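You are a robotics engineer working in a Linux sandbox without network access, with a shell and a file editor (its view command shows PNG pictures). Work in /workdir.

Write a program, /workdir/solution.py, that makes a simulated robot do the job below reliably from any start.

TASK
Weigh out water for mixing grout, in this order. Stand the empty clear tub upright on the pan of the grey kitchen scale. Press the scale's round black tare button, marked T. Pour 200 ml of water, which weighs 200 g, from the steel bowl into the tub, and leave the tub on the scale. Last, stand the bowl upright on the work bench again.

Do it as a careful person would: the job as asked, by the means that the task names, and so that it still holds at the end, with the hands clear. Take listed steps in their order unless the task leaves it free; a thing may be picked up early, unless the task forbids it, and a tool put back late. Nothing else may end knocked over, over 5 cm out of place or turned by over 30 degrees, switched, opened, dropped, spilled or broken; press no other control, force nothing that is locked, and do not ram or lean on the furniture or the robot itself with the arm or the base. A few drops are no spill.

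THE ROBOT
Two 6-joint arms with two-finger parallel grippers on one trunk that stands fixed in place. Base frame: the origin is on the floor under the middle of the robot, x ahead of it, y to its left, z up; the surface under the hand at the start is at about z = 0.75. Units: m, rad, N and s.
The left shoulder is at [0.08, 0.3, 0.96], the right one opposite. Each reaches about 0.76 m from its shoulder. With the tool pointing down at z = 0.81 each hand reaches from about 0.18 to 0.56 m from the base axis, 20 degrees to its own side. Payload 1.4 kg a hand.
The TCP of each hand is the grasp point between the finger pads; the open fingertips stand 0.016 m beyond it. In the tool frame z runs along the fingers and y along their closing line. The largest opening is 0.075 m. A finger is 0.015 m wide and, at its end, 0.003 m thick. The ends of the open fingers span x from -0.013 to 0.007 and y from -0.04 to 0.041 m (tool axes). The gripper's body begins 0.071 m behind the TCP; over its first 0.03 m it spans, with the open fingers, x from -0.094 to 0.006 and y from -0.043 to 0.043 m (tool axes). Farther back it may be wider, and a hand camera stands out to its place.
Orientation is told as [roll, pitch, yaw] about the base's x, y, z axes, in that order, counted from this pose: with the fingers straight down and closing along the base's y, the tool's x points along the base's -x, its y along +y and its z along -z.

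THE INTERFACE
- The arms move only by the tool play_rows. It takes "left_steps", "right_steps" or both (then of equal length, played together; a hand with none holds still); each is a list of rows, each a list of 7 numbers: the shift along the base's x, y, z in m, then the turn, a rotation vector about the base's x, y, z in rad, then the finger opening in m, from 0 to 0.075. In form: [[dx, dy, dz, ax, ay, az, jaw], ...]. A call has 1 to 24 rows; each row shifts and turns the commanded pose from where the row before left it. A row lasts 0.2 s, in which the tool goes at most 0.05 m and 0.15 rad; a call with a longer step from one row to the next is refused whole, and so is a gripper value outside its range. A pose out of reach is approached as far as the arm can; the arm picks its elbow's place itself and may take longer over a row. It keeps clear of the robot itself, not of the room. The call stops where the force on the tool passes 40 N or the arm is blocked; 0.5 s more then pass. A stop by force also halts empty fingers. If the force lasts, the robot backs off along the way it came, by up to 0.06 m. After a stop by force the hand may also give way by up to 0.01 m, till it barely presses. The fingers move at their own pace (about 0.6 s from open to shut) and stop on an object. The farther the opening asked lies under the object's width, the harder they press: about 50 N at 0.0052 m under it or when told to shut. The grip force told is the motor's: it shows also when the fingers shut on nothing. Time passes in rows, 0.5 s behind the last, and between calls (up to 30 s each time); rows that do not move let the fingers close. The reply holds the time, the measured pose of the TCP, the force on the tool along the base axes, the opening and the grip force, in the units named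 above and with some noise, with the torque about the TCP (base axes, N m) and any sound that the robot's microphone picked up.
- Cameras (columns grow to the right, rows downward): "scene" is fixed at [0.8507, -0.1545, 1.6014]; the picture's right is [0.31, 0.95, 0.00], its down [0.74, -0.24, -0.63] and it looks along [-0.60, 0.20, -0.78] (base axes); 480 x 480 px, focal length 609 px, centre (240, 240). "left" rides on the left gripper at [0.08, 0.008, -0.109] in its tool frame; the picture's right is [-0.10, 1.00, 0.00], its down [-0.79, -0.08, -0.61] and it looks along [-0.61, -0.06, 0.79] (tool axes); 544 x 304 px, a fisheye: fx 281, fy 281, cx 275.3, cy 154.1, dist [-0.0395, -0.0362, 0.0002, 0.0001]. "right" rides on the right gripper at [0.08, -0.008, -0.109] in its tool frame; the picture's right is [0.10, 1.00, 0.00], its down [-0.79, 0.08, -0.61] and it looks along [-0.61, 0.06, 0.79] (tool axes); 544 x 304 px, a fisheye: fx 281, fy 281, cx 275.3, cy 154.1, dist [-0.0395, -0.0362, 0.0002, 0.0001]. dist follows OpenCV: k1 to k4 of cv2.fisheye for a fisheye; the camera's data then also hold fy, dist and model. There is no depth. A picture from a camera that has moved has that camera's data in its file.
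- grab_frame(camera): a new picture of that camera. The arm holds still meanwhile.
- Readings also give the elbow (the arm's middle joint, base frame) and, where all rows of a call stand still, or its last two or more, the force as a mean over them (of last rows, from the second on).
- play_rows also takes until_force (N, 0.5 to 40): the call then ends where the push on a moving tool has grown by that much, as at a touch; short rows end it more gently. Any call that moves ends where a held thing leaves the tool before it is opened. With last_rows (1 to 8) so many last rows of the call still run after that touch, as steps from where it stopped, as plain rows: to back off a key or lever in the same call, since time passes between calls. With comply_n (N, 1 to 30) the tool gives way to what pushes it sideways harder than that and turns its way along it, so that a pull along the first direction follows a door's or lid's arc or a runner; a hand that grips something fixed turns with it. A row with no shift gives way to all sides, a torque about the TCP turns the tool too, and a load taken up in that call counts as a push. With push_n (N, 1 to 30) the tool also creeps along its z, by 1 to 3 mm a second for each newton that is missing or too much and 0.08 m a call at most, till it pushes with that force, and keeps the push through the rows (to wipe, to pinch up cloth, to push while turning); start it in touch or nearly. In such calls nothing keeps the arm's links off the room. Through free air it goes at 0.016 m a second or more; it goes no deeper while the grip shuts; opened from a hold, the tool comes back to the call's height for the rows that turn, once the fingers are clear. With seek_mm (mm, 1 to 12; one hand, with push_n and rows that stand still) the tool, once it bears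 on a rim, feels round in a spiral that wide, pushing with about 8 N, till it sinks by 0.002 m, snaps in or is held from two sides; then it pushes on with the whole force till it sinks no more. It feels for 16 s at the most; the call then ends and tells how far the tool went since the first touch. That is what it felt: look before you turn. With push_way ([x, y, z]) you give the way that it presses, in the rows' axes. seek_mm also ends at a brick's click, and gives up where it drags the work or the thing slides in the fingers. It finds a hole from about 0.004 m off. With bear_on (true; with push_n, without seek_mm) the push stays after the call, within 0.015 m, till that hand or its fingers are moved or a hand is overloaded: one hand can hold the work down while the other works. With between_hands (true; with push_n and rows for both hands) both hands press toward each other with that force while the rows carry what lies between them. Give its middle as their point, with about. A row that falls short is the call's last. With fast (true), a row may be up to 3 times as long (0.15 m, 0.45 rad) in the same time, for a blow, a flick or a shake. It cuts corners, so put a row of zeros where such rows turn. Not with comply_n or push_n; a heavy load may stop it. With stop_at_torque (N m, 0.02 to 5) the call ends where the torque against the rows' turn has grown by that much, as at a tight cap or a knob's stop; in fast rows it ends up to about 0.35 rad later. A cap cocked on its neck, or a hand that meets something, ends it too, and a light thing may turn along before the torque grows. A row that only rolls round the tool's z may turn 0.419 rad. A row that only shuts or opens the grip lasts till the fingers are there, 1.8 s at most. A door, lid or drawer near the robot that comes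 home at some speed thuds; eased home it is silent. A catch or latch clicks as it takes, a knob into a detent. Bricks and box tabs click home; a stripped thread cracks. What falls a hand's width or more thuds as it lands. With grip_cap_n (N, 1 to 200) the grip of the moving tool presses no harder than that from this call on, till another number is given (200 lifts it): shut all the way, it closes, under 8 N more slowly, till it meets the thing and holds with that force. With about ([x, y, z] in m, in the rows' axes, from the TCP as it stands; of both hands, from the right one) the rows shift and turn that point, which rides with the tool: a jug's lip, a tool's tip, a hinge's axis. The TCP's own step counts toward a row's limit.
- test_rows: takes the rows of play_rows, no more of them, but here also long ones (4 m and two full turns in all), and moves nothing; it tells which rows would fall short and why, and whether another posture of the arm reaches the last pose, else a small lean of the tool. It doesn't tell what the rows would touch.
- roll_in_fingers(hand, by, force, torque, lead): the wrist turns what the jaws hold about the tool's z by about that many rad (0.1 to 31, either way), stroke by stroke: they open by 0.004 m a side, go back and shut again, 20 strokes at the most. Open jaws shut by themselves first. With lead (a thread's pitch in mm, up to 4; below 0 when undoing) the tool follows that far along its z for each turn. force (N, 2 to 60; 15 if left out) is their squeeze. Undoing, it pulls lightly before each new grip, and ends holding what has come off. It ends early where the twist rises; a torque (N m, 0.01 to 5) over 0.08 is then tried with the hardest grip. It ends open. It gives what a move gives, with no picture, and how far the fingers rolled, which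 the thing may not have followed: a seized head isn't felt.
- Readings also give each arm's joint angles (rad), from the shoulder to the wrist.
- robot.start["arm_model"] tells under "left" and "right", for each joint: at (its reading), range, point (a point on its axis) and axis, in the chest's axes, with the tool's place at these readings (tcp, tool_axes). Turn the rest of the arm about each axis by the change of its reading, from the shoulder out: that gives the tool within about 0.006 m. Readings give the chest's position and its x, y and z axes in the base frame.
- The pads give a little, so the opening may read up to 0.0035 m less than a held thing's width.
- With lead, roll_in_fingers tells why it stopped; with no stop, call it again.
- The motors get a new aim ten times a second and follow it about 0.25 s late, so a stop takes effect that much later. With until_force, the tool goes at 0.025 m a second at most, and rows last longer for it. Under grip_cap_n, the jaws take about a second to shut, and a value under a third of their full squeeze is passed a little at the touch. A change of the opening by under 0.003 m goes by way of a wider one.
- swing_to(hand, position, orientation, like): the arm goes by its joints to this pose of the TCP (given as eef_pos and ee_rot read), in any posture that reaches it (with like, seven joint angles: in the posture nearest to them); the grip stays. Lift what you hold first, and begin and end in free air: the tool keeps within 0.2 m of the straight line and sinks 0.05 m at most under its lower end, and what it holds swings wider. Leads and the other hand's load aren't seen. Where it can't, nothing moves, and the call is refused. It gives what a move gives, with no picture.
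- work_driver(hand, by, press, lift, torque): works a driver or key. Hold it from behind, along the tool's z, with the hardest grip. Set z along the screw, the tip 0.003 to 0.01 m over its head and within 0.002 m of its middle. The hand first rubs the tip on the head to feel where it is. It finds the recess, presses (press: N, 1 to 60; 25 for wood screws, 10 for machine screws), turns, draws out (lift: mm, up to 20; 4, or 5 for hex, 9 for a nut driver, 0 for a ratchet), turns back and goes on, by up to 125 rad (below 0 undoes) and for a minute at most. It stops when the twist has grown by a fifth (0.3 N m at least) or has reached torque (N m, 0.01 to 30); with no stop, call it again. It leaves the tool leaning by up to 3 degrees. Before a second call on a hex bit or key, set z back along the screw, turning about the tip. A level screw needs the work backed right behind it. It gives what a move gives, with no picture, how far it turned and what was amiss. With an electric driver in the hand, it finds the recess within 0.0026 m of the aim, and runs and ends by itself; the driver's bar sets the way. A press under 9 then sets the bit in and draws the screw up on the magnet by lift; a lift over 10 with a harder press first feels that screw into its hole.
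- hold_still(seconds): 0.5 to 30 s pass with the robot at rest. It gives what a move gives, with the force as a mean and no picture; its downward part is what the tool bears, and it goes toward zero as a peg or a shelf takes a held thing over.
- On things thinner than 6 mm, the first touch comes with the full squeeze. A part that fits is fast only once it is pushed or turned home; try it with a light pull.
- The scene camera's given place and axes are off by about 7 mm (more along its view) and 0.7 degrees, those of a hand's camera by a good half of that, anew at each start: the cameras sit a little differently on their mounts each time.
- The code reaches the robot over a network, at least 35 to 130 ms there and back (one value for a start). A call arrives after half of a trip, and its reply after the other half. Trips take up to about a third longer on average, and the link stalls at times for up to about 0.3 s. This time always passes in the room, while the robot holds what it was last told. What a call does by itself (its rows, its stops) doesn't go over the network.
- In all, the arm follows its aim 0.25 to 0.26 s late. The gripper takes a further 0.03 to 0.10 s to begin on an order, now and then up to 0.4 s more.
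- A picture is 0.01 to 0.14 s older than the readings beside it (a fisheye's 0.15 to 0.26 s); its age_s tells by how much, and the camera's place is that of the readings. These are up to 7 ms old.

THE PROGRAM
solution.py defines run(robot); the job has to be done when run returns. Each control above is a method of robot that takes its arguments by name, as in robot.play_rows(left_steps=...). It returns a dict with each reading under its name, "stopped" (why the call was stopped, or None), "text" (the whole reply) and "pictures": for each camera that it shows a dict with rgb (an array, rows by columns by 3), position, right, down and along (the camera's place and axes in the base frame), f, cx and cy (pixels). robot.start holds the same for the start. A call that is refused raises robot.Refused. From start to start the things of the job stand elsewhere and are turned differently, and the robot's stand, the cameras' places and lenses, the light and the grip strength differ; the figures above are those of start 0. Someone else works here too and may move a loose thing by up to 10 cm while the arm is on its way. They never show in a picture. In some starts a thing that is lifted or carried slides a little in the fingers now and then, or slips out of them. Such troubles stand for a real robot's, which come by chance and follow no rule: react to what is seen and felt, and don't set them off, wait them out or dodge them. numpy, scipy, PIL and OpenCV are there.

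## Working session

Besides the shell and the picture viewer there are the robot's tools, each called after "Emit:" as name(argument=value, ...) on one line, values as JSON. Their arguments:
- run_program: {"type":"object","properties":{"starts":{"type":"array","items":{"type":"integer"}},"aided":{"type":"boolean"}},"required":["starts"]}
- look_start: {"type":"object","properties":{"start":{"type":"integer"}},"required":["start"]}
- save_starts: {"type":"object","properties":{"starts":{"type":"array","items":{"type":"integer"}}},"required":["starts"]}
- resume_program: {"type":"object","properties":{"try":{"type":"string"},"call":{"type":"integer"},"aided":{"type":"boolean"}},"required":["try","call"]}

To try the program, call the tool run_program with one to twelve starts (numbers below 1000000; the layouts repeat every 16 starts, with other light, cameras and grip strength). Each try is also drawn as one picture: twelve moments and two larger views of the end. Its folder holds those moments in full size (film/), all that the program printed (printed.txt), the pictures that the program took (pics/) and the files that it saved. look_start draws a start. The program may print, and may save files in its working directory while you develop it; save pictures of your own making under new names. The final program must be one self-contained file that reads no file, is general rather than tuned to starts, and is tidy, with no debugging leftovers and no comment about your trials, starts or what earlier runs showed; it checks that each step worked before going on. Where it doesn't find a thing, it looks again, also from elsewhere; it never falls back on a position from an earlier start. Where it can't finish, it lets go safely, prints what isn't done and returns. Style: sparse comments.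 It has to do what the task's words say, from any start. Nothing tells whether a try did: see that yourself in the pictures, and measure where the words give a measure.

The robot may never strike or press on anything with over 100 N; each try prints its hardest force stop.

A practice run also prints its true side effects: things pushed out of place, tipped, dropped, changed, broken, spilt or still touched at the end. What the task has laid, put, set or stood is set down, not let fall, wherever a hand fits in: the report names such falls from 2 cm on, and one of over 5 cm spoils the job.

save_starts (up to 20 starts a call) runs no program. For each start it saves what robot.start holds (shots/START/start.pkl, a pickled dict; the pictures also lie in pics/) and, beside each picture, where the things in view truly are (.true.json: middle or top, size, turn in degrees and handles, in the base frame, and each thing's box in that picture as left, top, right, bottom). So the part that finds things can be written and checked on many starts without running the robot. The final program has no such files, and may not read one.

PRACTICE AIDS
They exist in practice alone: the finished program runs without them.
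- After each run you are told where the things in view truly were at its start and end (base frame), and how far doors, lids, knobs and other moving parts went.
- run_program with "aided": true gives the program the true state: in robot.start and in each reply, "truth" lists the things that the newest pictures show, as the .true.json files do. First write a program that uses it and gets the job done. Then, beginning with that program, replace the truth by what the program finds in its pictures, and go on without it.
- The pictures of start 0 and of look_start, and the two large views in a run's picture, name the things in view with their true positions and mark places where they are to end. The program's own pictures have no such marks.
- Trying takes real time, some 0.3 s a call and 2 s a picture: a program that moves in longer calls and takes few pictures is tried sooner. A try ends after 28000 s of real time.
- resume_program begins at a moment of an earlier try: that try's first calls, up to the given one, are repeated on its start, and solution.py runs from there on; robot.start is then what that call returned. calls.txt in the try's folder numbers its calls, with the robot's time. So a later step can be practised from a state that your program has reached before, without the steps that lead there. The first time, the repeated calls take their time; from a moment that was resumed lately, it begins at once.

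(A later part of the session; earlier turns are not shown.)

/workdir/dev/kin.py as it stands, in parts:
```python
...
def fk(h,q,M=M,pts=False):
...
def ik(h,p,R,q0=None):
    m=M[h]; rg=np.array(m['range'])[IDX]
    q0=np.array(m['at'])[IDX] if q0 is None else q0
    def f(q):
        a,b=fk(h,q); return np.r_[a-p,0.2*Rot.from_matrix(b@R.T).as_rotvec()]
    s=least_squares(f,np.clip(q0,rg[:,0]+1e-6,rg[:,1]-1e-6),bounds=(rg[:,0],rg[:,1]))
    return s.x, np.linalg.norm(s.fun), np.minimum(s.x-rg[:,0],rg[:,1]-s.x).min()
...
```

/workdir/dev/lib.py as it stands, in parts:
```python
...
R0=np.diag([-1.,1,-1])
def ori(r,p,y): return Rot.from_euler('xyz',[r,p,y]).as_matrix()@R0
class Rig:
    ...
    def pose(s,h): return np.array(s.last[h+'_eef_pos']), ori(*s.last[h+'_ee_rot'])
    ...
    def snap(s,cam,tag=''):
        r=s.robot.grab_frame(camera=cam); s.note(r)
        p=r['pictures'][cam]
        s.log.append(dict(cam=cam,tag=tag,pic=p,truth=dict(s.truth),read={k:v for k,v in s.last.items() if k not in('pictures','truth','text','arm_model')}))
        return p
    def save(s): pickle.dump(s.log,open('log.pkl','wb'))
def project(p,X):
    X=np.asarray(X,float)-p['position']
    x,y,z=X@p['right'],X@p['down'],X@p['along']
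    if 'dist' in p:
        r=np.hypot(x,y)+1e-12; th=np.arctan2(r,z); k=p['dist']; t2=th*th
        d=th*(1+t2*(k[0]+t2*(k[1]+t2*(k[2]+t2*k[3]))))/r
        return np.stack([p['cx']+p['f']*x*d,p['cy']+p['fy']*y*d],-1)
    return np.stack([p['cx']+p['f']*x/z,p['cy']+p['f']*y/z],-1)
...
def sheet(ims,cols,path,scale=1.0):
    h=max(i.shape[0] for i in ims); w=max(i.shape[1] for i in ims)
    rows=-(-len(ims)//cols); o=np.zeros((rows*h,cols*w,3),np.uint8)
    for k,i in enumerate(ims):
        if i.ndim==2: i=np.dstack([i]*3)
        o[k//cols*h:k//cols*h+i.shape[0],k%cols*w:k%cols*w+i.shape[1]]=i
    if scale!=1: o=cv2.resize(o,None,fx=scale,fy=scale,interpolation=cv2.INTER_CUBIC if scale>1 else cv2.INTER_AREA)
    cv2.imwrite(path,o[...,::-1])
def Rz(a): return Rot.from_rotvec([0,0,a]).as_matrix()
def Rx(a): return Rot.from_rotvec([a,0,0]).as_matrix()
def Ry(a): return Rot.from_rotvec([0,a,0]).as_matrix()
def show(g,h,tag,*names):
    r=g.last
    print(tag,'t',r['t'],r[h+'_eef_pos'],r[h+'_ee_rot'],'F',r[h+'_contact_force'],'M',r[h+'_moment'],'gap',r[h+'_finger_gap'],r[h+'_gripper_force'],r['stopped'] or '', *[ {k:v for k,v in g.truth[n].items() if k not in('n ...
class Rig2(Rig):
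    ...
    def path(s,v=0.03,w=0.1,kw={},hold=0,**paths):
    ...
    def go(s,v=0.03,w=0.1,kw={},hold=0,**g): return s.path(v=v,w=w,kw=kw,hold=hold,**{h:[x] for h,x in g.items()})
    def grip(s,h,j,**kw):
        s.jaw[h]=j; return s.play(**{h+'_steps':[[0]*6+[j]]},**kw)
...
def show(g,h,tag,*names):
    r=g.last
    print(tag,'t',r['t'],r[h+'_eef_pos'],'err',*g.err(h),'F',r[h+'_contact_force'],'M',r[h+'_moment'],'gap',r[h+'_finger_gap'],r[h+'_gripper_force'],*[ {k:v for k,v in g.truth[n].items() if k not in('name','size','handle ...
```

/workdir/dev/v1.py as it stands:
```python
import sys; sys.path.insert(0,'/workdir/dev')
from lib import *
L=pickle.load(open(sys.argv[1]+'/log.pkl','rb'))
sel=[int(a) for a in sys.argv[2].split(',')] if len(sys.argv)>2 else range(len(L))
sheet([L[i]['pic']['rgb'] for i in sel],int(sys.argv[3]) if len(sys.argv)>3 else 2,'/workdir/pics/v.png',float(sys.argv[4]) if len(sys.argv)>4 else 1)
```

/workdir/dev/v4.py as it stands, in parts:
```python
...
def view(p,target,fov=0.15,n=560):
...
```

View /workdir/runs/007_start0/film.png

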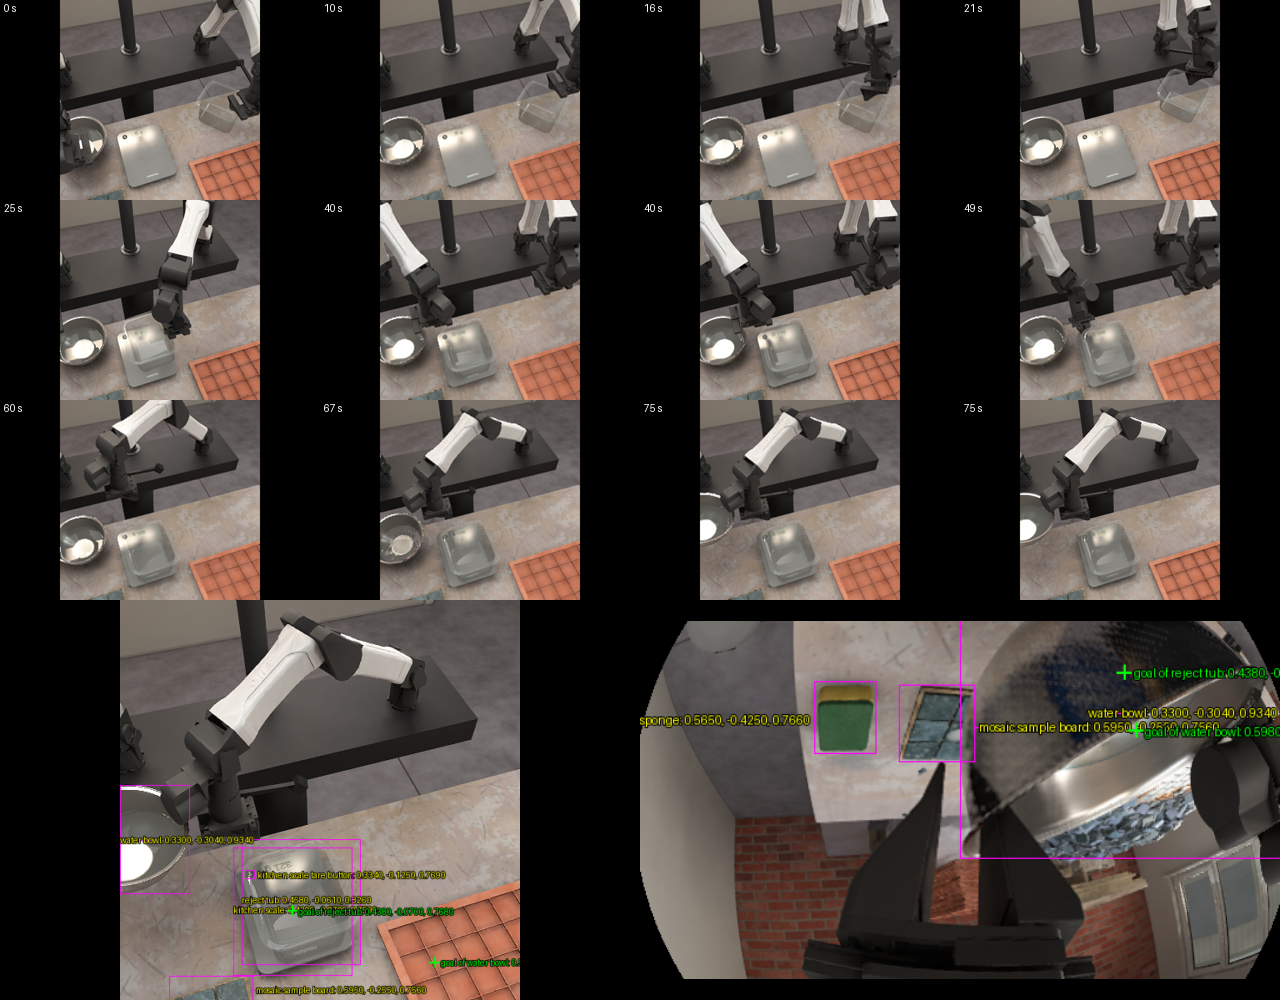

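```bash
cd /workdir; python3 dev/v1.py runs/007_start0 12,14,17,22,24,26,28,29 2
```

```text
(no output)
```

View /workdir/pics/v.png

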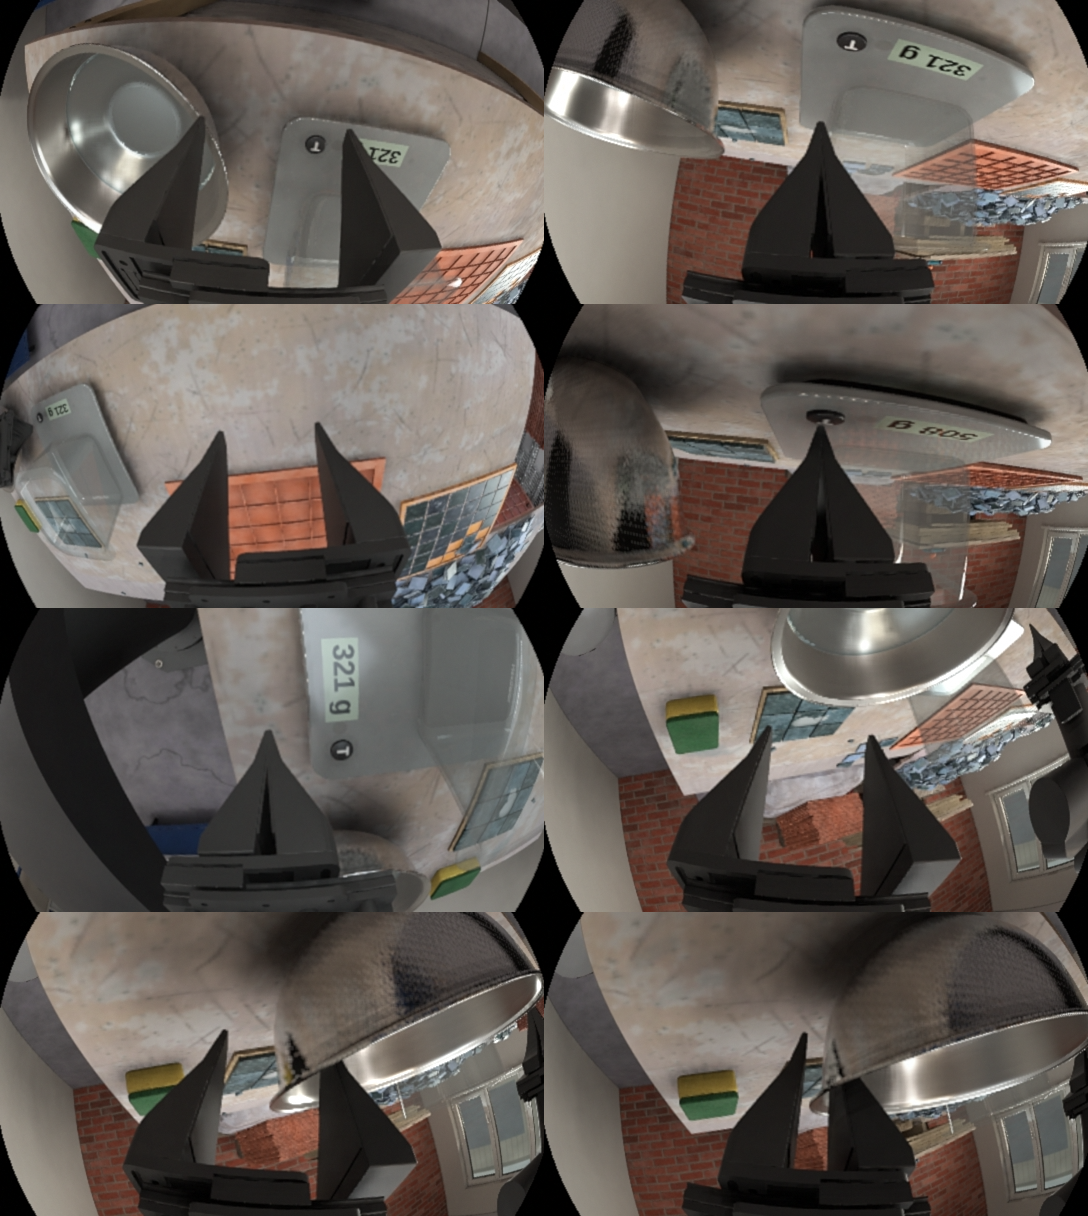

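```bash
cd /workdir; cp solution.py dev/exp3.py; cat > solution.py <<'E'
import sys; sys.path.insert(0,'/workdir/dev')
from lib import *
def run(robot):
    g=Rig2(robot)
    D=ori(0,0,0)
    g.go(left=([0.38,0.3,0.96],D),right=([0.38,-0.3,0.96],D))
    g.jaw['left']=0.075; g.jaw['right']=0
    g.go(left=([0.42,0.05,1.0],Rz(-np.pi/2)@Ry(-1.2)@R0),right=([0.40,-0.22,0.92],D),hold=2); g.snap('left')
    g.go(right=([0.44,-0.26,0.92],ori(0,0,np.pi/2)),hold=2); g.snap('left')
    g.grip('right',0.075); g.go(right=g.cmd['right'],hold=2); g.snap('left')
    g.go(right=([0.40,-0.22,0.92],D),hold=2); g.snap('left')
    g.save()
E
```

```text
(no output)
```

Emit:
run_program(starts=[9], aided=true)

```text
start 9: the program ran to its end; ended at 17 s after 10 calls; force stops 0; side effects: none; picture: runs/008_start9/film.png
truly, at the start (base frame, m): reject tub middle [0.332, 0.146, 0.808], turned 161.0 degrees; kitchen scale pan top [0.438, -0.07, 0.768], turned -90.0 degrees; kitchen scale tare button middle [0.334, -0.125, 0.769], slid to -0.0 (shut 0.0, open 0.002); water bowl middle [0.364, -0.355, 0.795], turned -26.0 degrees; work bench top [0.598, 0.137, 0.75], turned -90.0 degrees; mosaic sample board middle [0.595, -0.255, 0.756], turned -90.0 degrees; sponge middle [0.565, -0.425, 0.766]; kitchen scale middle [0.42, -0.07, 0.759], turned -90.0 degrees; red cover mould middle [0.668, 0.235, 0.754], turned -90.0 degrees; marble tile middle [0.637, 0.489, 0.756], turned 97.0 degrees; marble chip middle [0.725, -0.285, 0.752], turned -20.0 degrees; marble tile middle [0.631, 0.54, 0.756], turned 7.0 degrees; marble tile middle [0.688, 0.495, 0.756], turned 97.0 degrees; marble tile middle [0.625, 0.591, 0.756], turned -83.0 degrees; marble tile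 middle [0.681, 0.546, 0.756], turned 97.0 degrees; marble chip middle [0.74, -0.105, 0.752], turned -90.0 degrees
truly, at the end (base frame, m): reject tub middle [0.332, 0.146, 0.808], turned 161.0 degrees; kitchen scale pan top [0.438, -0.07, 0.768], turned -90.0 degrees; kitchen scale tare button middle [0.334, -0.125, 0.769], slid to -0.0 (shut 0.0, open 0.002); water bowl middle [0.364, -0.355, 0.795], turned -26.0 degrees; work bench top [0.598, 0.137, 0.75], turned -90.0 degrees; kitchen scale middle [0.42, -0.07, 0.759], turned -90.0 degrees; mosaic sample board middle [0.595, -0.255, 0.756], turned -90.0 degrees; sponge middle [0.565, -0.425, 0.766]; marble chip middle [0.725, -0.285, 0.752], turned -20.0 degrees; red cover mould middle [0.668, 0.235, 0.754], turned -90.0 degrees; marble chip middle [0.74, -0.105, 0.752], turned -90.0 degrees; marble tile middle [0.785, 0.025, 0.753], turned -83.0 degrees
truly, parts that move: kitchen scale tare button slides from 0 (shut) to 2 (open) mm: -0 at the start, -0 to -0 on the way, -0 at the end
```

```bash
cd /workdir; cat > dev/v5.py <<'E'
import sys,glob; sys.path.insert(0,'/workdir/dev')
from lib import *
d=sorted(glob.glob('runs/*_start9'))[-1]; print(open(d+'/printed.txt').read())
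L=pickle.load(open(d+'/log.pkl','rb'))
ims=[]
for l in L:
    p=l['pic']; T=np.array(l['read']['right_eef_pos']); R=ori(*l['read']['right_ee_rot'])
    c=T+R@[-0.043,0,0]
    res=0.0006; xs=np.arange(-0.15,0.15,res); zs=np.arange(0.27,-0.04,-res); X,Z=np.meshgrid(xs,zs)
    uv=project(p,np.stack([c[0]+X,c[1]+0*X,T[2]+Z],-1)).astype(np.float32)
    im=cv2.remap(p['rgb'],uv[...,0],uv[...,1],cv2.INTER_CUBIC); im=(255*(im/255.)**0.6).astype(np.uint8)
    for x in np.arange(-0.15,0.15,0.05): im[::4,int(round((x+0.15)/res))%im.shape[1]]=(255,0,0)
    for z in np.arange(0,0.27,0.05): im[int(round((0.27-z)/res)),::4]=(255,0,0)
    ims.append(im)
sheet(ims,2,'pics/v.png')
E
python3 dev/v5.py
```

```text
(no output)
```

View /workdir/pics/v.png

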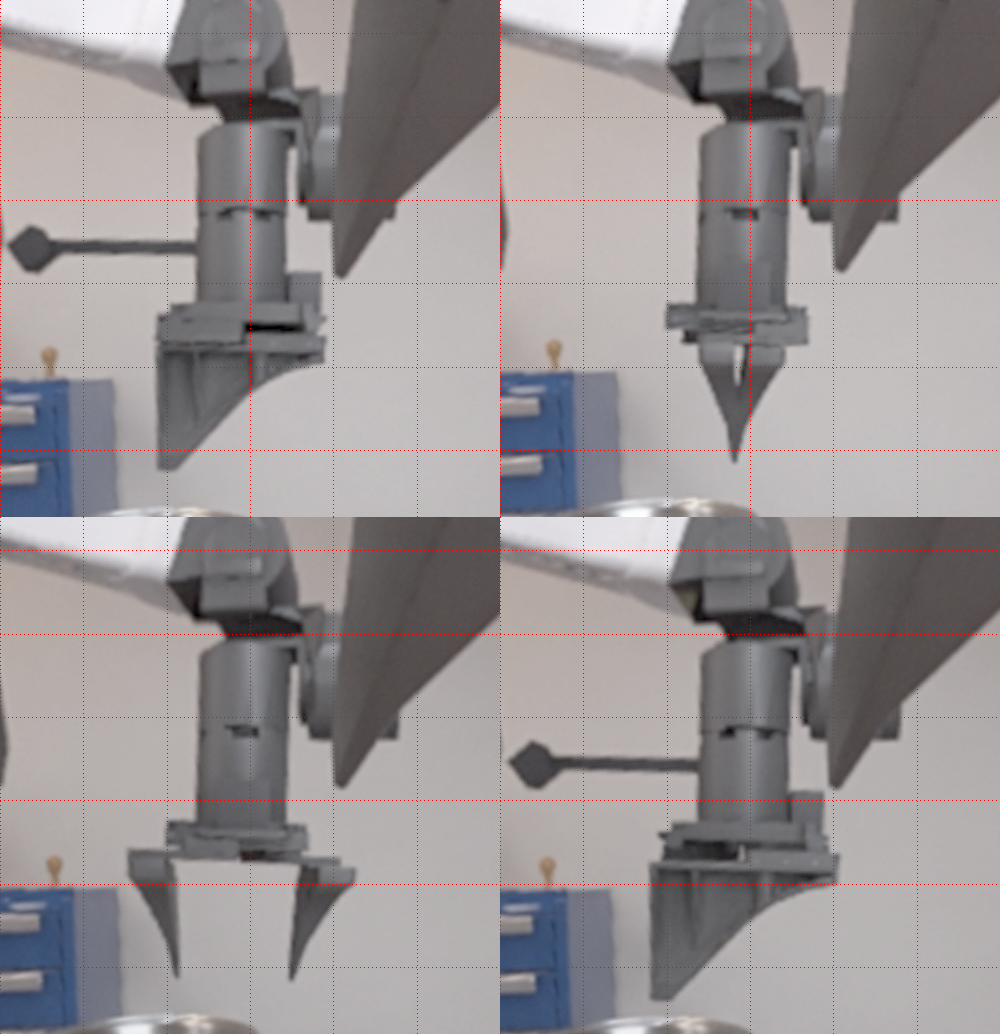

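```bash
cd /workdir/dev; cat > s2.py <<'E'
from kin import *
from lib import Rx,Ry,Rz,project
import pickle
P=pickle.load(open('/workdir/shots/0/start.pkl','rb'))
pic=P['pictures']['left']; Rl=ori(*P['left_ee_rot']); 
camp=Rl.T@(pic['position']-P['left_eef_pos']); camR={k:Rl.T@pic[k] for k in('right','down','along')}
def balls(h,p,R):
    q,e,mg=ik(h,p,R)
    _,_,J=fk(h,q,pts=True)
    B=[(p+R@np.array(a),r) for a,r in (((0,0,0.01),0.008),((-0.01,0,-0.02),0.02),((-0.015,0,-0.06),0.04),((-0.07,0,-0.065),0.04),((-0.043,0,-0.11),0.03),((-0.043,0,-0.16),0.032),((0.08,0,-0.109),0.018),((0.03,0,-0.11),0.008))]
    ax=J[4]-(p+R@np.array([-0.043,0,-0.167])); ax/=np.linalg.norm(ax)
    B+=[(J[4]+ax*0.025,0.045),(J[3],0.045)]+[(J[2]+(J[3]-J[2])*t,0.035) for t in (0,.25,.5,.75)]
    return np.array([b[0] for b in B]),np.array([b[1] for b in B]),(mg if e<1e-3 else -1)
def pour(T,az,tilt,pitch=-0.65):
    d=np.array([np.cos(az),np.sin(az),0]); lip=T-0.025*d+[0,0,0.884+max(0.05,0.12-0.09*tilt)]
    B=Rz(az-np.pi/2)@Rx(-tilt); C=lip-B@np.array([0,0.095,0])
    t=np.linspace(0,6.28,24); pts=np.vstack([np.stack([r*np.cos(t),r*np.sin(t),z+0*t],-1) for r,z in((.095,0),(.08,-.045),(.045,-.09))])@B.T+C
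    return C+B@np.array([0,-0.085,-0.02]), B@Rx(0.17)@Ry(pitch)@R0, pts
obs={}
for S in ((0.42,-0.02),(0.42,-0.07),(0.52,-0.02)):
    T=np.array([S[0]+0.02,S[1],0]); c=[];r=[]
    for tilt in (0,0.4,0.8):
        p,R,pts=pour(T,np.radians(105),tilt); a,b,mg=balls('right',p,R); c+=[a,pts]; r+=[b,0*pts[:,0]]
    g=np.linspace(-1,1,9); tub=np.array([[T[0]+.088*a,T[1]+.088*b,z] for a in g for b in g for z in (0.884,0.83)]); c.append(tub); r.append(0*tub[:,0])
    obs[S]=(np.vstack(c),np.hstack(r))
def evalp(x):
    out=[]
    for S,(c,r) in obs.items():
        D=np.array([S[0]-0.086,S[1],0.768]); R=Rz(x[3])@Ry(x[4])@Rx(x[5])@R0; p=D+x[:3]
        a,b,mg=balls('left',p,R)
        cl=(np.linalg.norm(a[:,None]-c[None],axis=-1)-b[:,None]-r[None]).min()
        plat=(np.hypot(np.maximum(a[:,0]-0.14,0),np.maximum(abs(a[:,2]-0.865)-0.03,0))-b).min()
        low=(a[:,2]-b).min()-0.768; ymin=(a[:,1]-b).min()-S[1]
        out.append((cl,plat,low,mg,ymin))
    cam=dict(pic,position=p+R@camp,**{k:R@v for k,v in camR.items()})
    uv=project(cam,D+np.array([[0,0,0],[0.001,0,0],[0,0.001,0],[.02,.045,0],[-.02,.045,0],[.02,-.07,0],[-.02,-.07,0]]))
    return np.min(out,0),np.linalg.norm(uv[1]-uv[0]),np.linalg.norm(uv[2]-uv[0]),uv[[0,3,4,5,6]].round(),cam['position']-D
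np.set_printoptions(precision=3,suppress=True,linewidth=200)
for x in ([-0.055,-0.02,0.047,-1.57,0,0],[-0.09,0.0,0.04,-1.57,-0.2,0],[-0.08,0.02,0.04,-1.57,-0.3,0],[-0.07,0.02,0.04,-1.57,-0.3,-0.25],[-0.07,0.02,0.04,-1.57,-0.3,0.25],[-0.09,0.03,0.04,-2.0,-0.2,0],[-0.09,0.04,0.04,-2.3,-0.1,0],[-0.06,0.04,0.04,-1.2,-0.3,0],[-0.05,0.07,0.04,-0.8,-0.2,0],[-0.06,0.05,0.04,-1.57,-0.2,0]):
    a,b,c,uv,cp=evalp(np.array(x)); print(x,a,'%.2f %.2f'%(b,c),uv.astype(int).tolist(),cp)
E
python3 s2.py
```

```text
[-0.055, -0.02, 0.047, -1.57, 0, 0] [ 0.008  0.099  0.029  0.345 -0.167] 1.54 1.51 [[364, 69], [396, 0], [329, -3], [382, 157], [331, 162]] [-0.048  0.061  0.156]
[-0.09, 0.0, 0.04, -1.57, -0.2, 0] [ 0.047  0.064  0.022  0.787 -0.112] 1.30 1.28 [[417, 92], [456, 33], [399, 26], [416, 159], [372, 164]] [-0.083  0.101  0.13 ]
[-0.08, 0.02, 0.04, -1.57, -0.3, 0] [ 0.057  0.074  0.022  0.916 -0.072] 1.32 1.09 [[398, 109], [441, 56], [381, 53], [399, 164], [356, 168]] [-0.073  0.129  0.12 ]
[-0.07, 0.02, 0.04, -1.57, -0.3, -0.25] [ 0.012  0.099  0.023  0.554 -0.072] 1.51 1.12 [[406, 124], [454, 71], [383, 61], [411, 183], [365, 179]] [-0.036  0.128  0.115]
[-0.07, 0.02, 0.04, -1.57, -0.3, 0.25] [ 0.064  0.068  0.023  0.916 -0.074] 1.25 1.08 [[359, 99], [398, 44], [343, 48], [363, 152], [322, 163]] [-0.09   0.129  0.118]
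[-0.09, 0.03, 0.04, -2.0, -0.2, 0] [ 0.058  0.041  0.022  0.762 -0.081] 1.40 1.22 [[426, 79], [438, 8], [378, 29], [456, 136], [414, 153]] [-0.042  0.119  0.13 ]
[-0.09, 0.04, 0.04, -2.3, -0.1, 0] [ 0.039  0.022  0.022  0.606 -0.084] 1.45 1.37 [[428, 55], [411, -21], [360, 19], [481, 107], [445, 136]] [-0.024  0.103  0.14 ]
[-0.06, 0.04, 0.04, -1.2, -0.3, 0] [ 0.021  0.077  0.022  0.982 -0.05 ] 1.19 0.98 [[338, 148], [392, 114], [340, 100], [324, 193], [284, 189]] [-0.093  0.144  0.12 ]
[-0.05, 0.07, 0.04, -0.8, -0.2, 0] [-0.01   0.056  0.022  0.885 -0.033] 1.06 0.94 [[269, 183], [327, 165], [287, 143], [243, 221], [208, 209]] [-0.115  0.147  0.13 ]
[-0.06, 0.05, 0.04, -1.57, -0.2, 0] [ 0.038  0.094  0.022  0.803 -0.059] 1.30 0.94 [[364, 148], [402, 98], [342, 100], [373, 196], [331, 200]] [-0.053  0.151  0.13 ]
```

```bash
cd /workdir; cat > solution.py <<'E'
import sys; sys.path.insert(0,'/workdir/dev')
from lib import *
def run(robot):
    g=Rig2(robot)
    try: job(g)
    finally: g.save()
def job(g):
    tub=g.truth['reject tub']; T=np.array(tub['centre']); S=np.array(g.truth['kitchen scale']['centre'])
    D=ori(0,0,0); up=np.array([0,0,1.])
    g.go(left=([0.36,0.3,0.96],D),right=([0.33,-0.35,0.98],D))
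    g.go(left=([T[0],T[1]+0.05,0.93],D)); g.snap('left')
    for rep in range(2):
        tub=g.truth['reject tub']; T=np.array(tub['centre'])
        yaw=np.radians(tub['yaw'])
        k=int(round((np.pi/2-yaw)/(np.pi/2))); a=yaw+k*np.pi/2; half=0.088 if k%2==0 else 0.081
        hold=Rx(0.0)@Ry(-0.35)@R0
        n=np.array([np.cos(a),np.sin(a),0]); R=Rz(a-np.pi/2)@hold
        G=T+n*(half-0.009); G[2]=0.866-0.022
        g.go(left=(G+[0,0,0.07],R)); g.snap('left')
    g.go(left=(G,R),v=0.015); show(g,'left','down','reject tub')
    g.grip('left',0,grip_cap_n=40); g.snap('left');show(g,'left','shut','reject tub')
    g.go(left=(G+[0,0,0.075],R),v=0.015); g.snap('left');show(g,'left','up','reject tub')
    G2=S+[0.018,half-0.009,0]; G2[2]=G[2]+0.018
    g.go(left=(G2+[0,0,0.057],hold),v=0.02); g.snap('left');show(g,'left','over','reject tub')
    g.go(left=(G2+[0,0,-0.012],hold),v=0.006); g.snap('left'); show(g,'left','lower','reject tub')
    g.grip('left',0.05); g.snap('left');show(g,'left','open','reject tub')
    g.path(left=[(G2+[0,0,0.07],hold),([0.33,0.25,0.95],D)],v=0.02); g.snap('scene');show(g,'left','clear','reject tub')
    b=np.array(g.truth['kitchen scale tare button']['handles'][0]); P=Ry(-0.48)@Rz(2.1)@R0
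    tip=P@np.array([0.0,0,0.016]); g.jaw['right']=0
    g.path(right=[(b+[-0.02,-0.1,0.2],Ry(-0.3)@Rz(1.2)@R0),(b-tip+[-0.02,0.03,0.12],P),(b-tip+[-0.02,0.05,0.05],P)]); g.snap('right','look')
    g.go(right=(b-tip+[0,0,0.02],P),v=0.01); g.snap('right'); g.snap('scene'); show(g,'right','above','kitchen scale tare button')
    for i in range(5):
        g.go(right=(b-tip+[0,0,0.004-0.004*i],P),v=0.004); g.snap('right'); show(g,'right','press','kitchen scale tare button')
    g.path(right=[(b-tip+[0,0,0.02],P),(b-tip+[-0.02,0.05,0.05],P)],v=0.015); g.snap('right','tared')
    C=np.array(g.truth['water bowl']['centre']); C[2]=0.84
    az=np.radians(105); lean=0.17
    def tool(C,tilt):
        B=Rz(az-np.pi/2)@Rx(-tilt)
        return C+B@np.array([0,-0.087,-0.022]), B@Rx(lean)@Ry(-0.65)@R0
    Gb,Rb=tool(C,0); g.jaw['right']=0.05
    g.path(right=[(b-tip+[-0.02,0.03,0.14],P),(b+[-0.02,-0.1,0.2],Ry(-0.3)@Rz(1.2)@R0),(Gb+[0,0,0.07],Rb)]); g.snap('right')
    C=np.array(g.truth['water bowl']['centre']); C[2]=0.84; Gb,Rb=tool(C,0)
    g.go(right=(Gb+[0,0,0.07],Rb))
    g.go(right=(Gb,Rb),v=0.01); g.snap('right'); show(g,'right','at','water bowl')
    g.grip('right',0); g.snap('right'); show(g,'right','shut','water bowl')
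    g.go(right=(Gb+up*0.05,Rb),v=0.006,hold=2); g.snap('right'); show(g,'right','lift','water bowl')
    pm,Rm=g.pose('right'); dp=g.cmd['right'][0]-pm; dR=g.cmd['right'][1]@Rm.T
    fix=lambda p,R:(p+dp,dR@R)
    g.go(right=fix(Gb+up*0.19,Rb),v=0.01); g.snap('right'); show(g,'right','lift','water bowl')
    T=np.array(g.truth['reject tub']['centre'])*[1,1,0]
    def pour(tilt):
        d=np.array([np.cos(az),np.sin(az),0]); lip=T-0.025*d+[0,0,0.884+max(0.05,0.125-0.1*tilt)]
        B=Rz(az-np.pi/2)@Rx(-tilt)
        return fix(*tool(lip-B@np.array([0,0.095,0]),tilt))
    g.go(right=pour(0),v=0.01); g.snap('right'); show(g,'right','over','water bowl')
    Dp=S+[-0.086,0,0.009]; view=(Dp+[-0.085,0.015,0.04],Rz(-1.75)@Ry(-0.25)@R0); g.jaw['left']=0
    g.path(left=[(view[0]+[0.02,0.17,0.08],view[1]),(view[0]+[0,0.08,0.01],view[1]),view]); g.snap('left','view'); g.snap('scene')
    g.path(right=[pour(t) for t in np.arange(0.03,0.37,0.03)],v=0.02); g.snap('left','pour'); g.snap('right'); show(g,'right','tilt','water bowl')
    for t in np.arange(0.38,0.8,0.02):
        g.go(right=pour(t)); g.snap('left','pour'); show(g,'right','tilt %.2f'%t,'water bowl')
        g.last=g.robot.hold_still(seconds=1.5); g.snap('left','pour')
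        if abs(t-0.6)<0.005: g.snap('scene'); g.snap('right')
    g.path(right=[pour(t) for t in np.arange(0.75,-0.01,-0.03)],v=0.02); g.snap('left','pour'); show(g,'right','back','water bowl')
    g.path(left=[(view[0]+[0,0.08,0.01],view[1]),(view[0]+[0.02,0.17,0.08],view[1])])
    g.path(right=[fix(Gb+up*0.19,Rb),(Gb+up*0.03,Rb)],v=0.012); g.snap('right'); show(g,'right','home','water bowl')
    g.go(right=(Gb-up*0.008,Rb),v=0.004); g.snap('right'); show(g,'right','down','water bowl')
    g.grip('right',0.05); g.go(right=(Gb+up*0.08,Rb),v=0.015); g.snap('right'); show(g,'right','end','water bowl')
E
```

```text
(no output)
```

Emit:
run_program(starts=[0], aided=true)

```text
start 0: the program ran to its end; ended at 157 s after 157 calls; force stops 0; side effects: reject tub tipped; spilled 352 ml or g; reject tub is still touched; something was spilt; picture: runs/009_start0/film.png
truly, at the start (base frame, m): reject tub middle [0.352, 0.26, 0.808], turned 41.0 degrees; kitchen scale pan top [0.438, -0.07, 0.768], turned -90.0 degrees; kitchen scale tare button middle [0.334, -0.125, 0.769], slid to -0.0 (shut 0.0, open 0.002); water bowl middle [0.333, -0.281, 0.795], turned 82.0 degrees; work bench top [0.598, 0.137, 0.75], turned -90.0 degrees; mosaic sample board middle [0.595, -0.255, 0.756], turned -90.0 degrees; sponge middle [0.565, -0.425, 0.766]; kitchen scale middle [0.42, -0.07, 0.759], turned -90.0 degrees; red cover mould middle [0.668, 0.235, 0.754], turned -90.0 degrees; marble tile middle [0.637, 0.489, 0.756], turned 97.0 degrees; marble tile middle [0.631, 0.54, 0.756], turned 7.0 degrees; marble tile middle [0.688, 0.495, 0.756], turned 97.0 degrees; marble tile middle [0.625, 0.591, 0.756], turned -83.0 degrees; marble tile middle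 [0.681, 0.546, 0.756], turned 97.0 degrees; marble tile middle [0.739, 0.501, 0.756], turned 7.0 degrees; marble tile middle [0.618, 0.641, 0.756], turned 7.0 degrees
truly, at the end (base frame, m): reject tub middle [0.263, 0.17, 0.855], turned -96.0 degrees; kitchen scale pan top [0.44, -0.067, 0.768], turned -88.0 degrees; water bowl middle [0.339, -0.277, 0.795], turned 79.0 degrees; work bench top [0.598, 0.137, 0.75], turned -90.0 degrees; sponge middle [0.565, -0.425, 0.766]; mosaic sample board middle [0.595, -0.255, 0.756], turned -90.0 degrees; marble chip middle [0.725, -0.285, 0.752], turned -20.0 degrees; red cover mould middle [0.668, 0.235, 0.754], turned -90.0 degrees
truly, parts that move: kitchen scale tare button slides from 0 (shut) to 2 (open) mm: -0 at the start, -0 to 2 on the way, -0 at the end
.1431, 1.0344] err [ -8.1  -6.1 -23.1] [-32.  80.   4.] F [-3.3, -2.9, -6.6] M [-0.2, -0.08, 0.03] gap 0.0144 49.9 {'centre': [0.466, -0.099, 0.959], 'yaw': 76.0, 'tilt': 42, 'foot_top_z': [0.843, 1.076]}
tilt 0.68 t 117.0 [0.4826, -0.1419, 1.0375] err [ -7.9  -6.8 -21.1] [-27.  76.   5.] F [-0.3, -0.3, -4.6] M [-0.16, -0.14, 0.04] gap 0.0144 50.2 {'centre': [0.466, -0.099, 0.961], 'yaw': 75.0, 'tilt': 43, 'foot_top_z': [0.843, 1.079]}
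tilt 0.70 t 120.0 [0.4818, -0.1392, 1.0387] err [ -8.2  -6.  -21. ] [-28.  71.   4.] F [-3.5, -4.3, -7.2] M [-0.14, -0.13, 0.01] gap 0.0144 49.6 {'centre': [0.467, -0.097, 0.962], 'yaw': 75.0, 'tilt': 44, 'foot_top_z': [0.842, 1.081]}
tilt 0.72 t 123.0 [0.4824, -0.137, 1.0408] err [ -7.1  -5.7 -20. ] [-23.  72.   6.] F [-3.5, -2.5, -5.2] M [-0.13, -0.08, -0.01] gap 0.0144 50.0 {'centre': [0.467, -0.096, 0.964], 'yaw': 74.0, 'tilt': 45, 'foot_top_z': [0.843, 1.084]}
tilt 0.74 t 126.0 [0.4829, -0.1347, 1.0425] err [ -6.   -5.5 -19.3] [-24.  69.   5.] F [-1.4, -2.2, -3.2] M [-0.11, -0.02, 0.02] gap 0.0145 49.8 {'centre': [0.468, -0.096, 0.964], 'yaw': 74.0, 'tilt': 47, 'foot_top_z': [0.842, 1.086]}
tilt 0.76 t 129.1 [0.4822, -0.1316, 1.0452] err [ -6.2  -4.5 -18.5] [-22.  66.   8.] F [-7.6, -8.2, -9.4] M [-0.05, -0.1, 0.12] gap 0.0145 50.0 {'centre': [0.469, -0.094, 0.966], 'yaw': 73.0, 'tilt': 48, 'foot_top_z': [0.843, 1.089]}
tilt 0.78 t 132.2 [0.4819, -0.129, 1.0492] err [ -5.9  -4.  -17.5] [-18.  62.   3.] F [-4.7, -4.6, -5.4] M [-0.05, -0.03, 0.04] gap 0.0145 49.9 {'centre': [0.469, -0.092, 0.969], 'yaw': 72.0, 'tilt': 49, 'foot_top_z': [0.846, 1.093]}
back t 140.8 [0.4919, -0.17, 0.9856] err [ -5.5  -9.1 -21.7] [-59.  66.  -5.] F [7.0, 2.3, -1.3] M [-0.3, -0.06, -0.01] gap 0.0145 50.2 {'centre': [0.468, -0.092, 0.952], 'yaw': 80.0, 'tilt': 5, 'foot_top_z': [0.896, 1.008]}
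home t 151.2 [0.3532, -0.3704, 0.8397] err [-2.3 -5.4 -8.3] [-25.  27.  -2.] F [-1.5, 0.4, -2.3] M [-0.18, -0.11, 0.05] gap 0.0145 49.6 {'centre': [0.331, -0.285, 0.813], 'yaw': 80.0, 'tilt': 4, 'foot_top_z': [0.761, 0.864]}
down t 153.9 [0.3592, -0.3648, 0.8162] err [3.7 0.2 6.2] [29.  2. -3.] F [-2.8, -0.3, 12.0] M [0.29, 0.63, 0.26] gap 0.0145 50.0 {'centre': [0.338, -0.278, 0.795], 'yaw': 79.0, 'tilt': 0, 'foot_top_z': [0.75, 0.841]}
end t 156.8 [0.3539, -0.3662, 0.8888] err [-1.6 -1.2 -9.2] [ 9. 21. -3.] F [-0.9, -0.8, -2.6] M [-0.02, -0.05, -0.02] gap 0.0504 0.0 {'centre': [0.339, -0.277, 0.795], 'yaw': 79.0, 'tilt': 0, 'foot_top_z': [0.75, 0.84]}
```

```bash
cd /workdir; head -27 runs/009_start0/printed.txt | cut -c1-250
```

```text
down t 7.3 [0.3064, 0.3142, 0.8471] err [ 1.6 -0.1  3.1] [-2. -3. -3.] F [0.0, 0.0, 2.8] M [-0.02, 0.11, 0.01] gap 0.075 0.1 {'centre': [0.352, 0.26, 0.808], 'yaw': 41.0, 'tilt': 0, 'foot_top_z': [0.75, 0.866]}
shut t 9.7 [0.3101, 0.3121, 0.8486] err [ 5.3 -2.2  4.6] [-19. -30.   3.] F [-3.0, 0.2, 3.4] M [-0.42, -0.4, -0.06] gap 0.0168 35.2 {'centre': [0.354, 0.259, 0.81], 'yaw': 39.0, 'tilt': 2, 'foot_top_z': [0.749, 0.87]}
up t 11.4 [0.2943, 0.3133, 0.9096] err [-10.5  -1.   -9.4] [-1. 46.  6.] F [-0.6, 0.5, -5.4] M [0.04, 0.02, 0.02] gap 0.0168 50.0 {'centre': [0.33, 0.273, 0.841], 'yaw': 41.0, 'tilt': 15, 'foot_top_z': [0.763, 0.918]}
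over t 15.5 [0.4342, 0.0299, 0.926] err [-3.8 27.9  7. ] [86. -1. 23.] F [-6.6, 8.9, 0.1] M [0.27, -0.13, 0.12] gap 0.0147 31.4 {'centre': [0.435, 0.033, 0.835], 'yaw': 1.0, 'tilt': 49, 'foot_top_z': [0.734, 0.937]}
lower t 18.6 [0.432, 0.0305, 0.9205] err [-6.  28.5 70.5] [ 79. -45.   8.] F [-3.8, 3.3, 26.6] M [0.71, 0.66, 0.21] gap 0.0147 31.5 {'centre': [0.434, 0.034, 0.834], 'yaw': 0.0, 'tilt': 50, 'foot_top_z': [0.735, 0.933]}
open t 19.7 [0.4489, 0.0323, 0.8943] err [10.9 30.3 44.3] [103. -80.  18.] F [-0.6, 4.6, 15.4] M [0.49, 0.18, -0.01] gap 0.0507 5.2 {'centre': [0.438, 0.03, 0.832], 'yaw': 0.0, 'tilt': 61, 'foot_top_z': [0.733, 0.931]}
   ! ['stopped in row 6 (left hand): the held thing left the tool; the commanded pose is now the measured one']
clear t 21.3 [0.4383, 0.0108, 0.9155] err [0. 0. 0.] [0. 0. 0.] F [-3.9, 3.7, -2.0] M [-0.05, -0.04, -0.02] gap 0.0499 0.1 {'centre': [0.432, 0.032, 0.83], 'yaw': 0.0, 'tilt': 64, 'foot_top_z': [0.732, 0.928]}
above t 30.1 [0.3282, -0.1245, 0.8058] err [1.6 0.5 0.6] [ -2. -16.  -4.] F [-0.5, 0.7, 2.4] M [-0.06, -0.03, -0.03] gap 0.0001 35.7 {'centre': [0.334, -0.125, 0.769], 'now': -0.0}
press t 31.9 [0.328, -0.1248, 0.7896] err [1.4 0.2 0.4] [ -4. -15.  -3.] F [-1.2, -1.0, 3.3] M [0.03, 0.04, 0.0] gap 0.0001 35.6 {'centre': [0.334, -0.125, 0.768], 'now': 0.0007}
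   ! ['heard: click']
press t 32.9 [0.3278, -0.1249, 0.7877] err [1.2 0.1 2.5] [ -4. -15.  -3.] F [-2.3, -0.7, 5.5] M [0.0, 0.06, 0.02] gap 0.0001 35.3 {'centre': [0.334, -0.125, 0.767], 'now': 0.002}
press t 34.0 [0.3276, -0.1249, 0.7871] err [1.  0.1 5.9] [ -8. -21.  -2.] F [-3.8, -0.6, 10.2] M [-0.04, 0.18, 0.04] gap 0.0001 35.6 {'centre': [0.334, -0.125, 0.767], 'now': 0.002}
press t 35.0 [0.3275, -0.1248, 0.7866] err [0.9 0.2 9.4] [-19. -32.   1.] F [-6.9, -1.5, 12.3] M [0.02, 0.18, 0.01] gap 0.0001 35.4 {'centre': [0.334, -0.125, 0.767], 'now': 0.002}
press t 36.1 [0.328, -0.1249, 0.786] err [ 1.4  0.1 12.8] [-27. -42.   2.] F [-8.7, -0.5, 16.5] M [-0.06, 0.21, 0.05] gap 0.0001 35.5 {'centre': [0.334, -0.125, 0.767], 'now': 0.002}
at t 47.7 [0.3572, -0.3681, 0.8177] err [ 1.7 -3.1 -0.3] [-15.   3.   2.] F [-0.2, 1.0, 3.0] M [-0.04, 0.1, 0.0] gap 0.0503 0.1 {'centre': [0.333, -0.281, 0.795], 'yaw': 82.0, 'tilt': 0, 'foot_top_z': [0.75, 0.84]}
shut t 48.8 [0.3551, -0.365, 0.8179] err [-0.4  0.  -0.1] [6. 6. 3.] F [-0.8, -0.1, 2.3] M [0.2, -0.03, 0.11] gap 0.0148 50.1 {'centre': [0.335, -0.278, 0.795], 'yaw': 79.0, 'tilt': 1, 'foot_top_z': [0.749, 0.842]}
lift t 51.6 [0.3437, -0.3721, 0.8477] err [-11.8  -7.1 -20.3] [-48.  66.   1.] F [-0.1, -0.2, -10.1] M [-0.48, -0.25, 0.02] gap 0.0145 49.7 {'centre': [0.319, -0.288, 0.819], 'yaw': 81.0, 'tilt': 6, 'foot_top_z': [0.761, 0.877]}
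lift t 55.7 [0.3614, -0.3717, 1.0019] err [ -5.9 -13.7 -26.4] [-75.  81.  -2.] F [-2.0, 0.1, -11.2] M [-0.66, -0.25, 0.01] gap 0.0145 49.8 {'centre': [0.338, -0.288, 0.973], 'yaw': 80.0, 'tilt': 4, 'foot_top_z': [0.921, 1.025]}
over t 61.2 [0.4804, -0.1908, 0.975] err [-17.  -29.9 -32.3] [-127.   97.    3.] F [-8.5, -6.7, -8.8] M [-0.23, -0.23, 0.55] gap 0.0149 50.0 {'centre': [0.455, -0.118, 0.938], 'yaw': 81.0, 'tilt': 9, 'foot_top_z': [0.877, 0.998]}
tilt t 70.5 [0.4813, -0.171, 1.004] err [-15.1 -13.9 -32.8] [-74. 108.  -6.] F [-0.7, -1.0, -7.5] M [-0.39, -0.19, -0.01] gap 0.0149 50.1 {'centre': [0.458, -0.111, 0.944], 'yaw': 80.0, 'tilt': 27, 'foot_top_z': [0.85, 1.037]}
tilt 0.38 t 71.5 [0.4809, -0.1692, 1.0054] err [-15.2 -13.  -33. ] [-74. 112.  -4.] F [-7.4, -3.8, -11.5] M [-0.39, -0.27, -0.06] gap 0.0149 50.4 {'centre': [0.457, -0.11, 0.944], 'yaw': 80.0, 'tilt': 28, 'foot_top_z': [0.849, 1.039]}
tilt 0.40 t 74.5 [0.4818, -0.1678, 1.0072] err [-14.1 -12.5 -32.7] [-71. 109.  -3.] F [-4.4, -2.6, -8.9] M [-0.42, -0.28, -0.01] gap 0.0149 50.1 {'centre': [0.458, -0.11, 0.945], 'yaw': 80.0, 'tilt': 29, 'foot_top_z': [0.848, 1.042]}
tilt 0.42 t 77.5 [0.4811, -0.1665, 1.0091] err [-14.5 -12.2 -32.3] [-67. 108.   1.] F [-3.2, -3.3, -9.9] M [-0.41, -0.24, 0.02] gap 0.0149 50.2 {'centre': [0.458, -0.11, 0.945], 'yaw': 80.0, 'tilt': 30, 'foot_top_z': [0.847, 1.044]}
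tilt 0.44 t 80.5 [0.4812, -0.1651, 1.0101] err [-14.1 -11.9 -32.8] [-68. 110.   4.] F [-9.3, -6.0, -12.0] M [-0.37, -0.24, 0.05] gap 0.0149 49.7 {'centre': [0.458, -0.109, 0.945], 'yaw': 80.0, 'tilt': 31, 'foot_top_z': [0.845, 1.045]}
tilt 0.46 t 83.5 [0.4811, -0.164, 1.0121] err [-13.9 -12.  -32.3] [-68. 111.  -2.] F [-2.3, -2.8, -9.5] M [-0.41, -0.22, 0.07] gap 0.0145 50.3 {'centre': [0.458, -0.109, 0.946], 'yaw': 79.0, 'tilt': 32, 'foot_top_z': [0.845, 1.048]}
tilt 0.48 t 86.5 [0.4809, -0.1628, 1.0127] err [-13.8 -12.  -33.1] [-60. 113.   4.] F [-4.3, -2.4, -8.0] M [-0.36, -0.19, -0.03] gap 0.0145 49.7 {'centre': [0.458, -0.109, 0.946], 'yaw': 80.0, 'tilt': 33, 'foot_top_z': [0.844, 1.049]}
```

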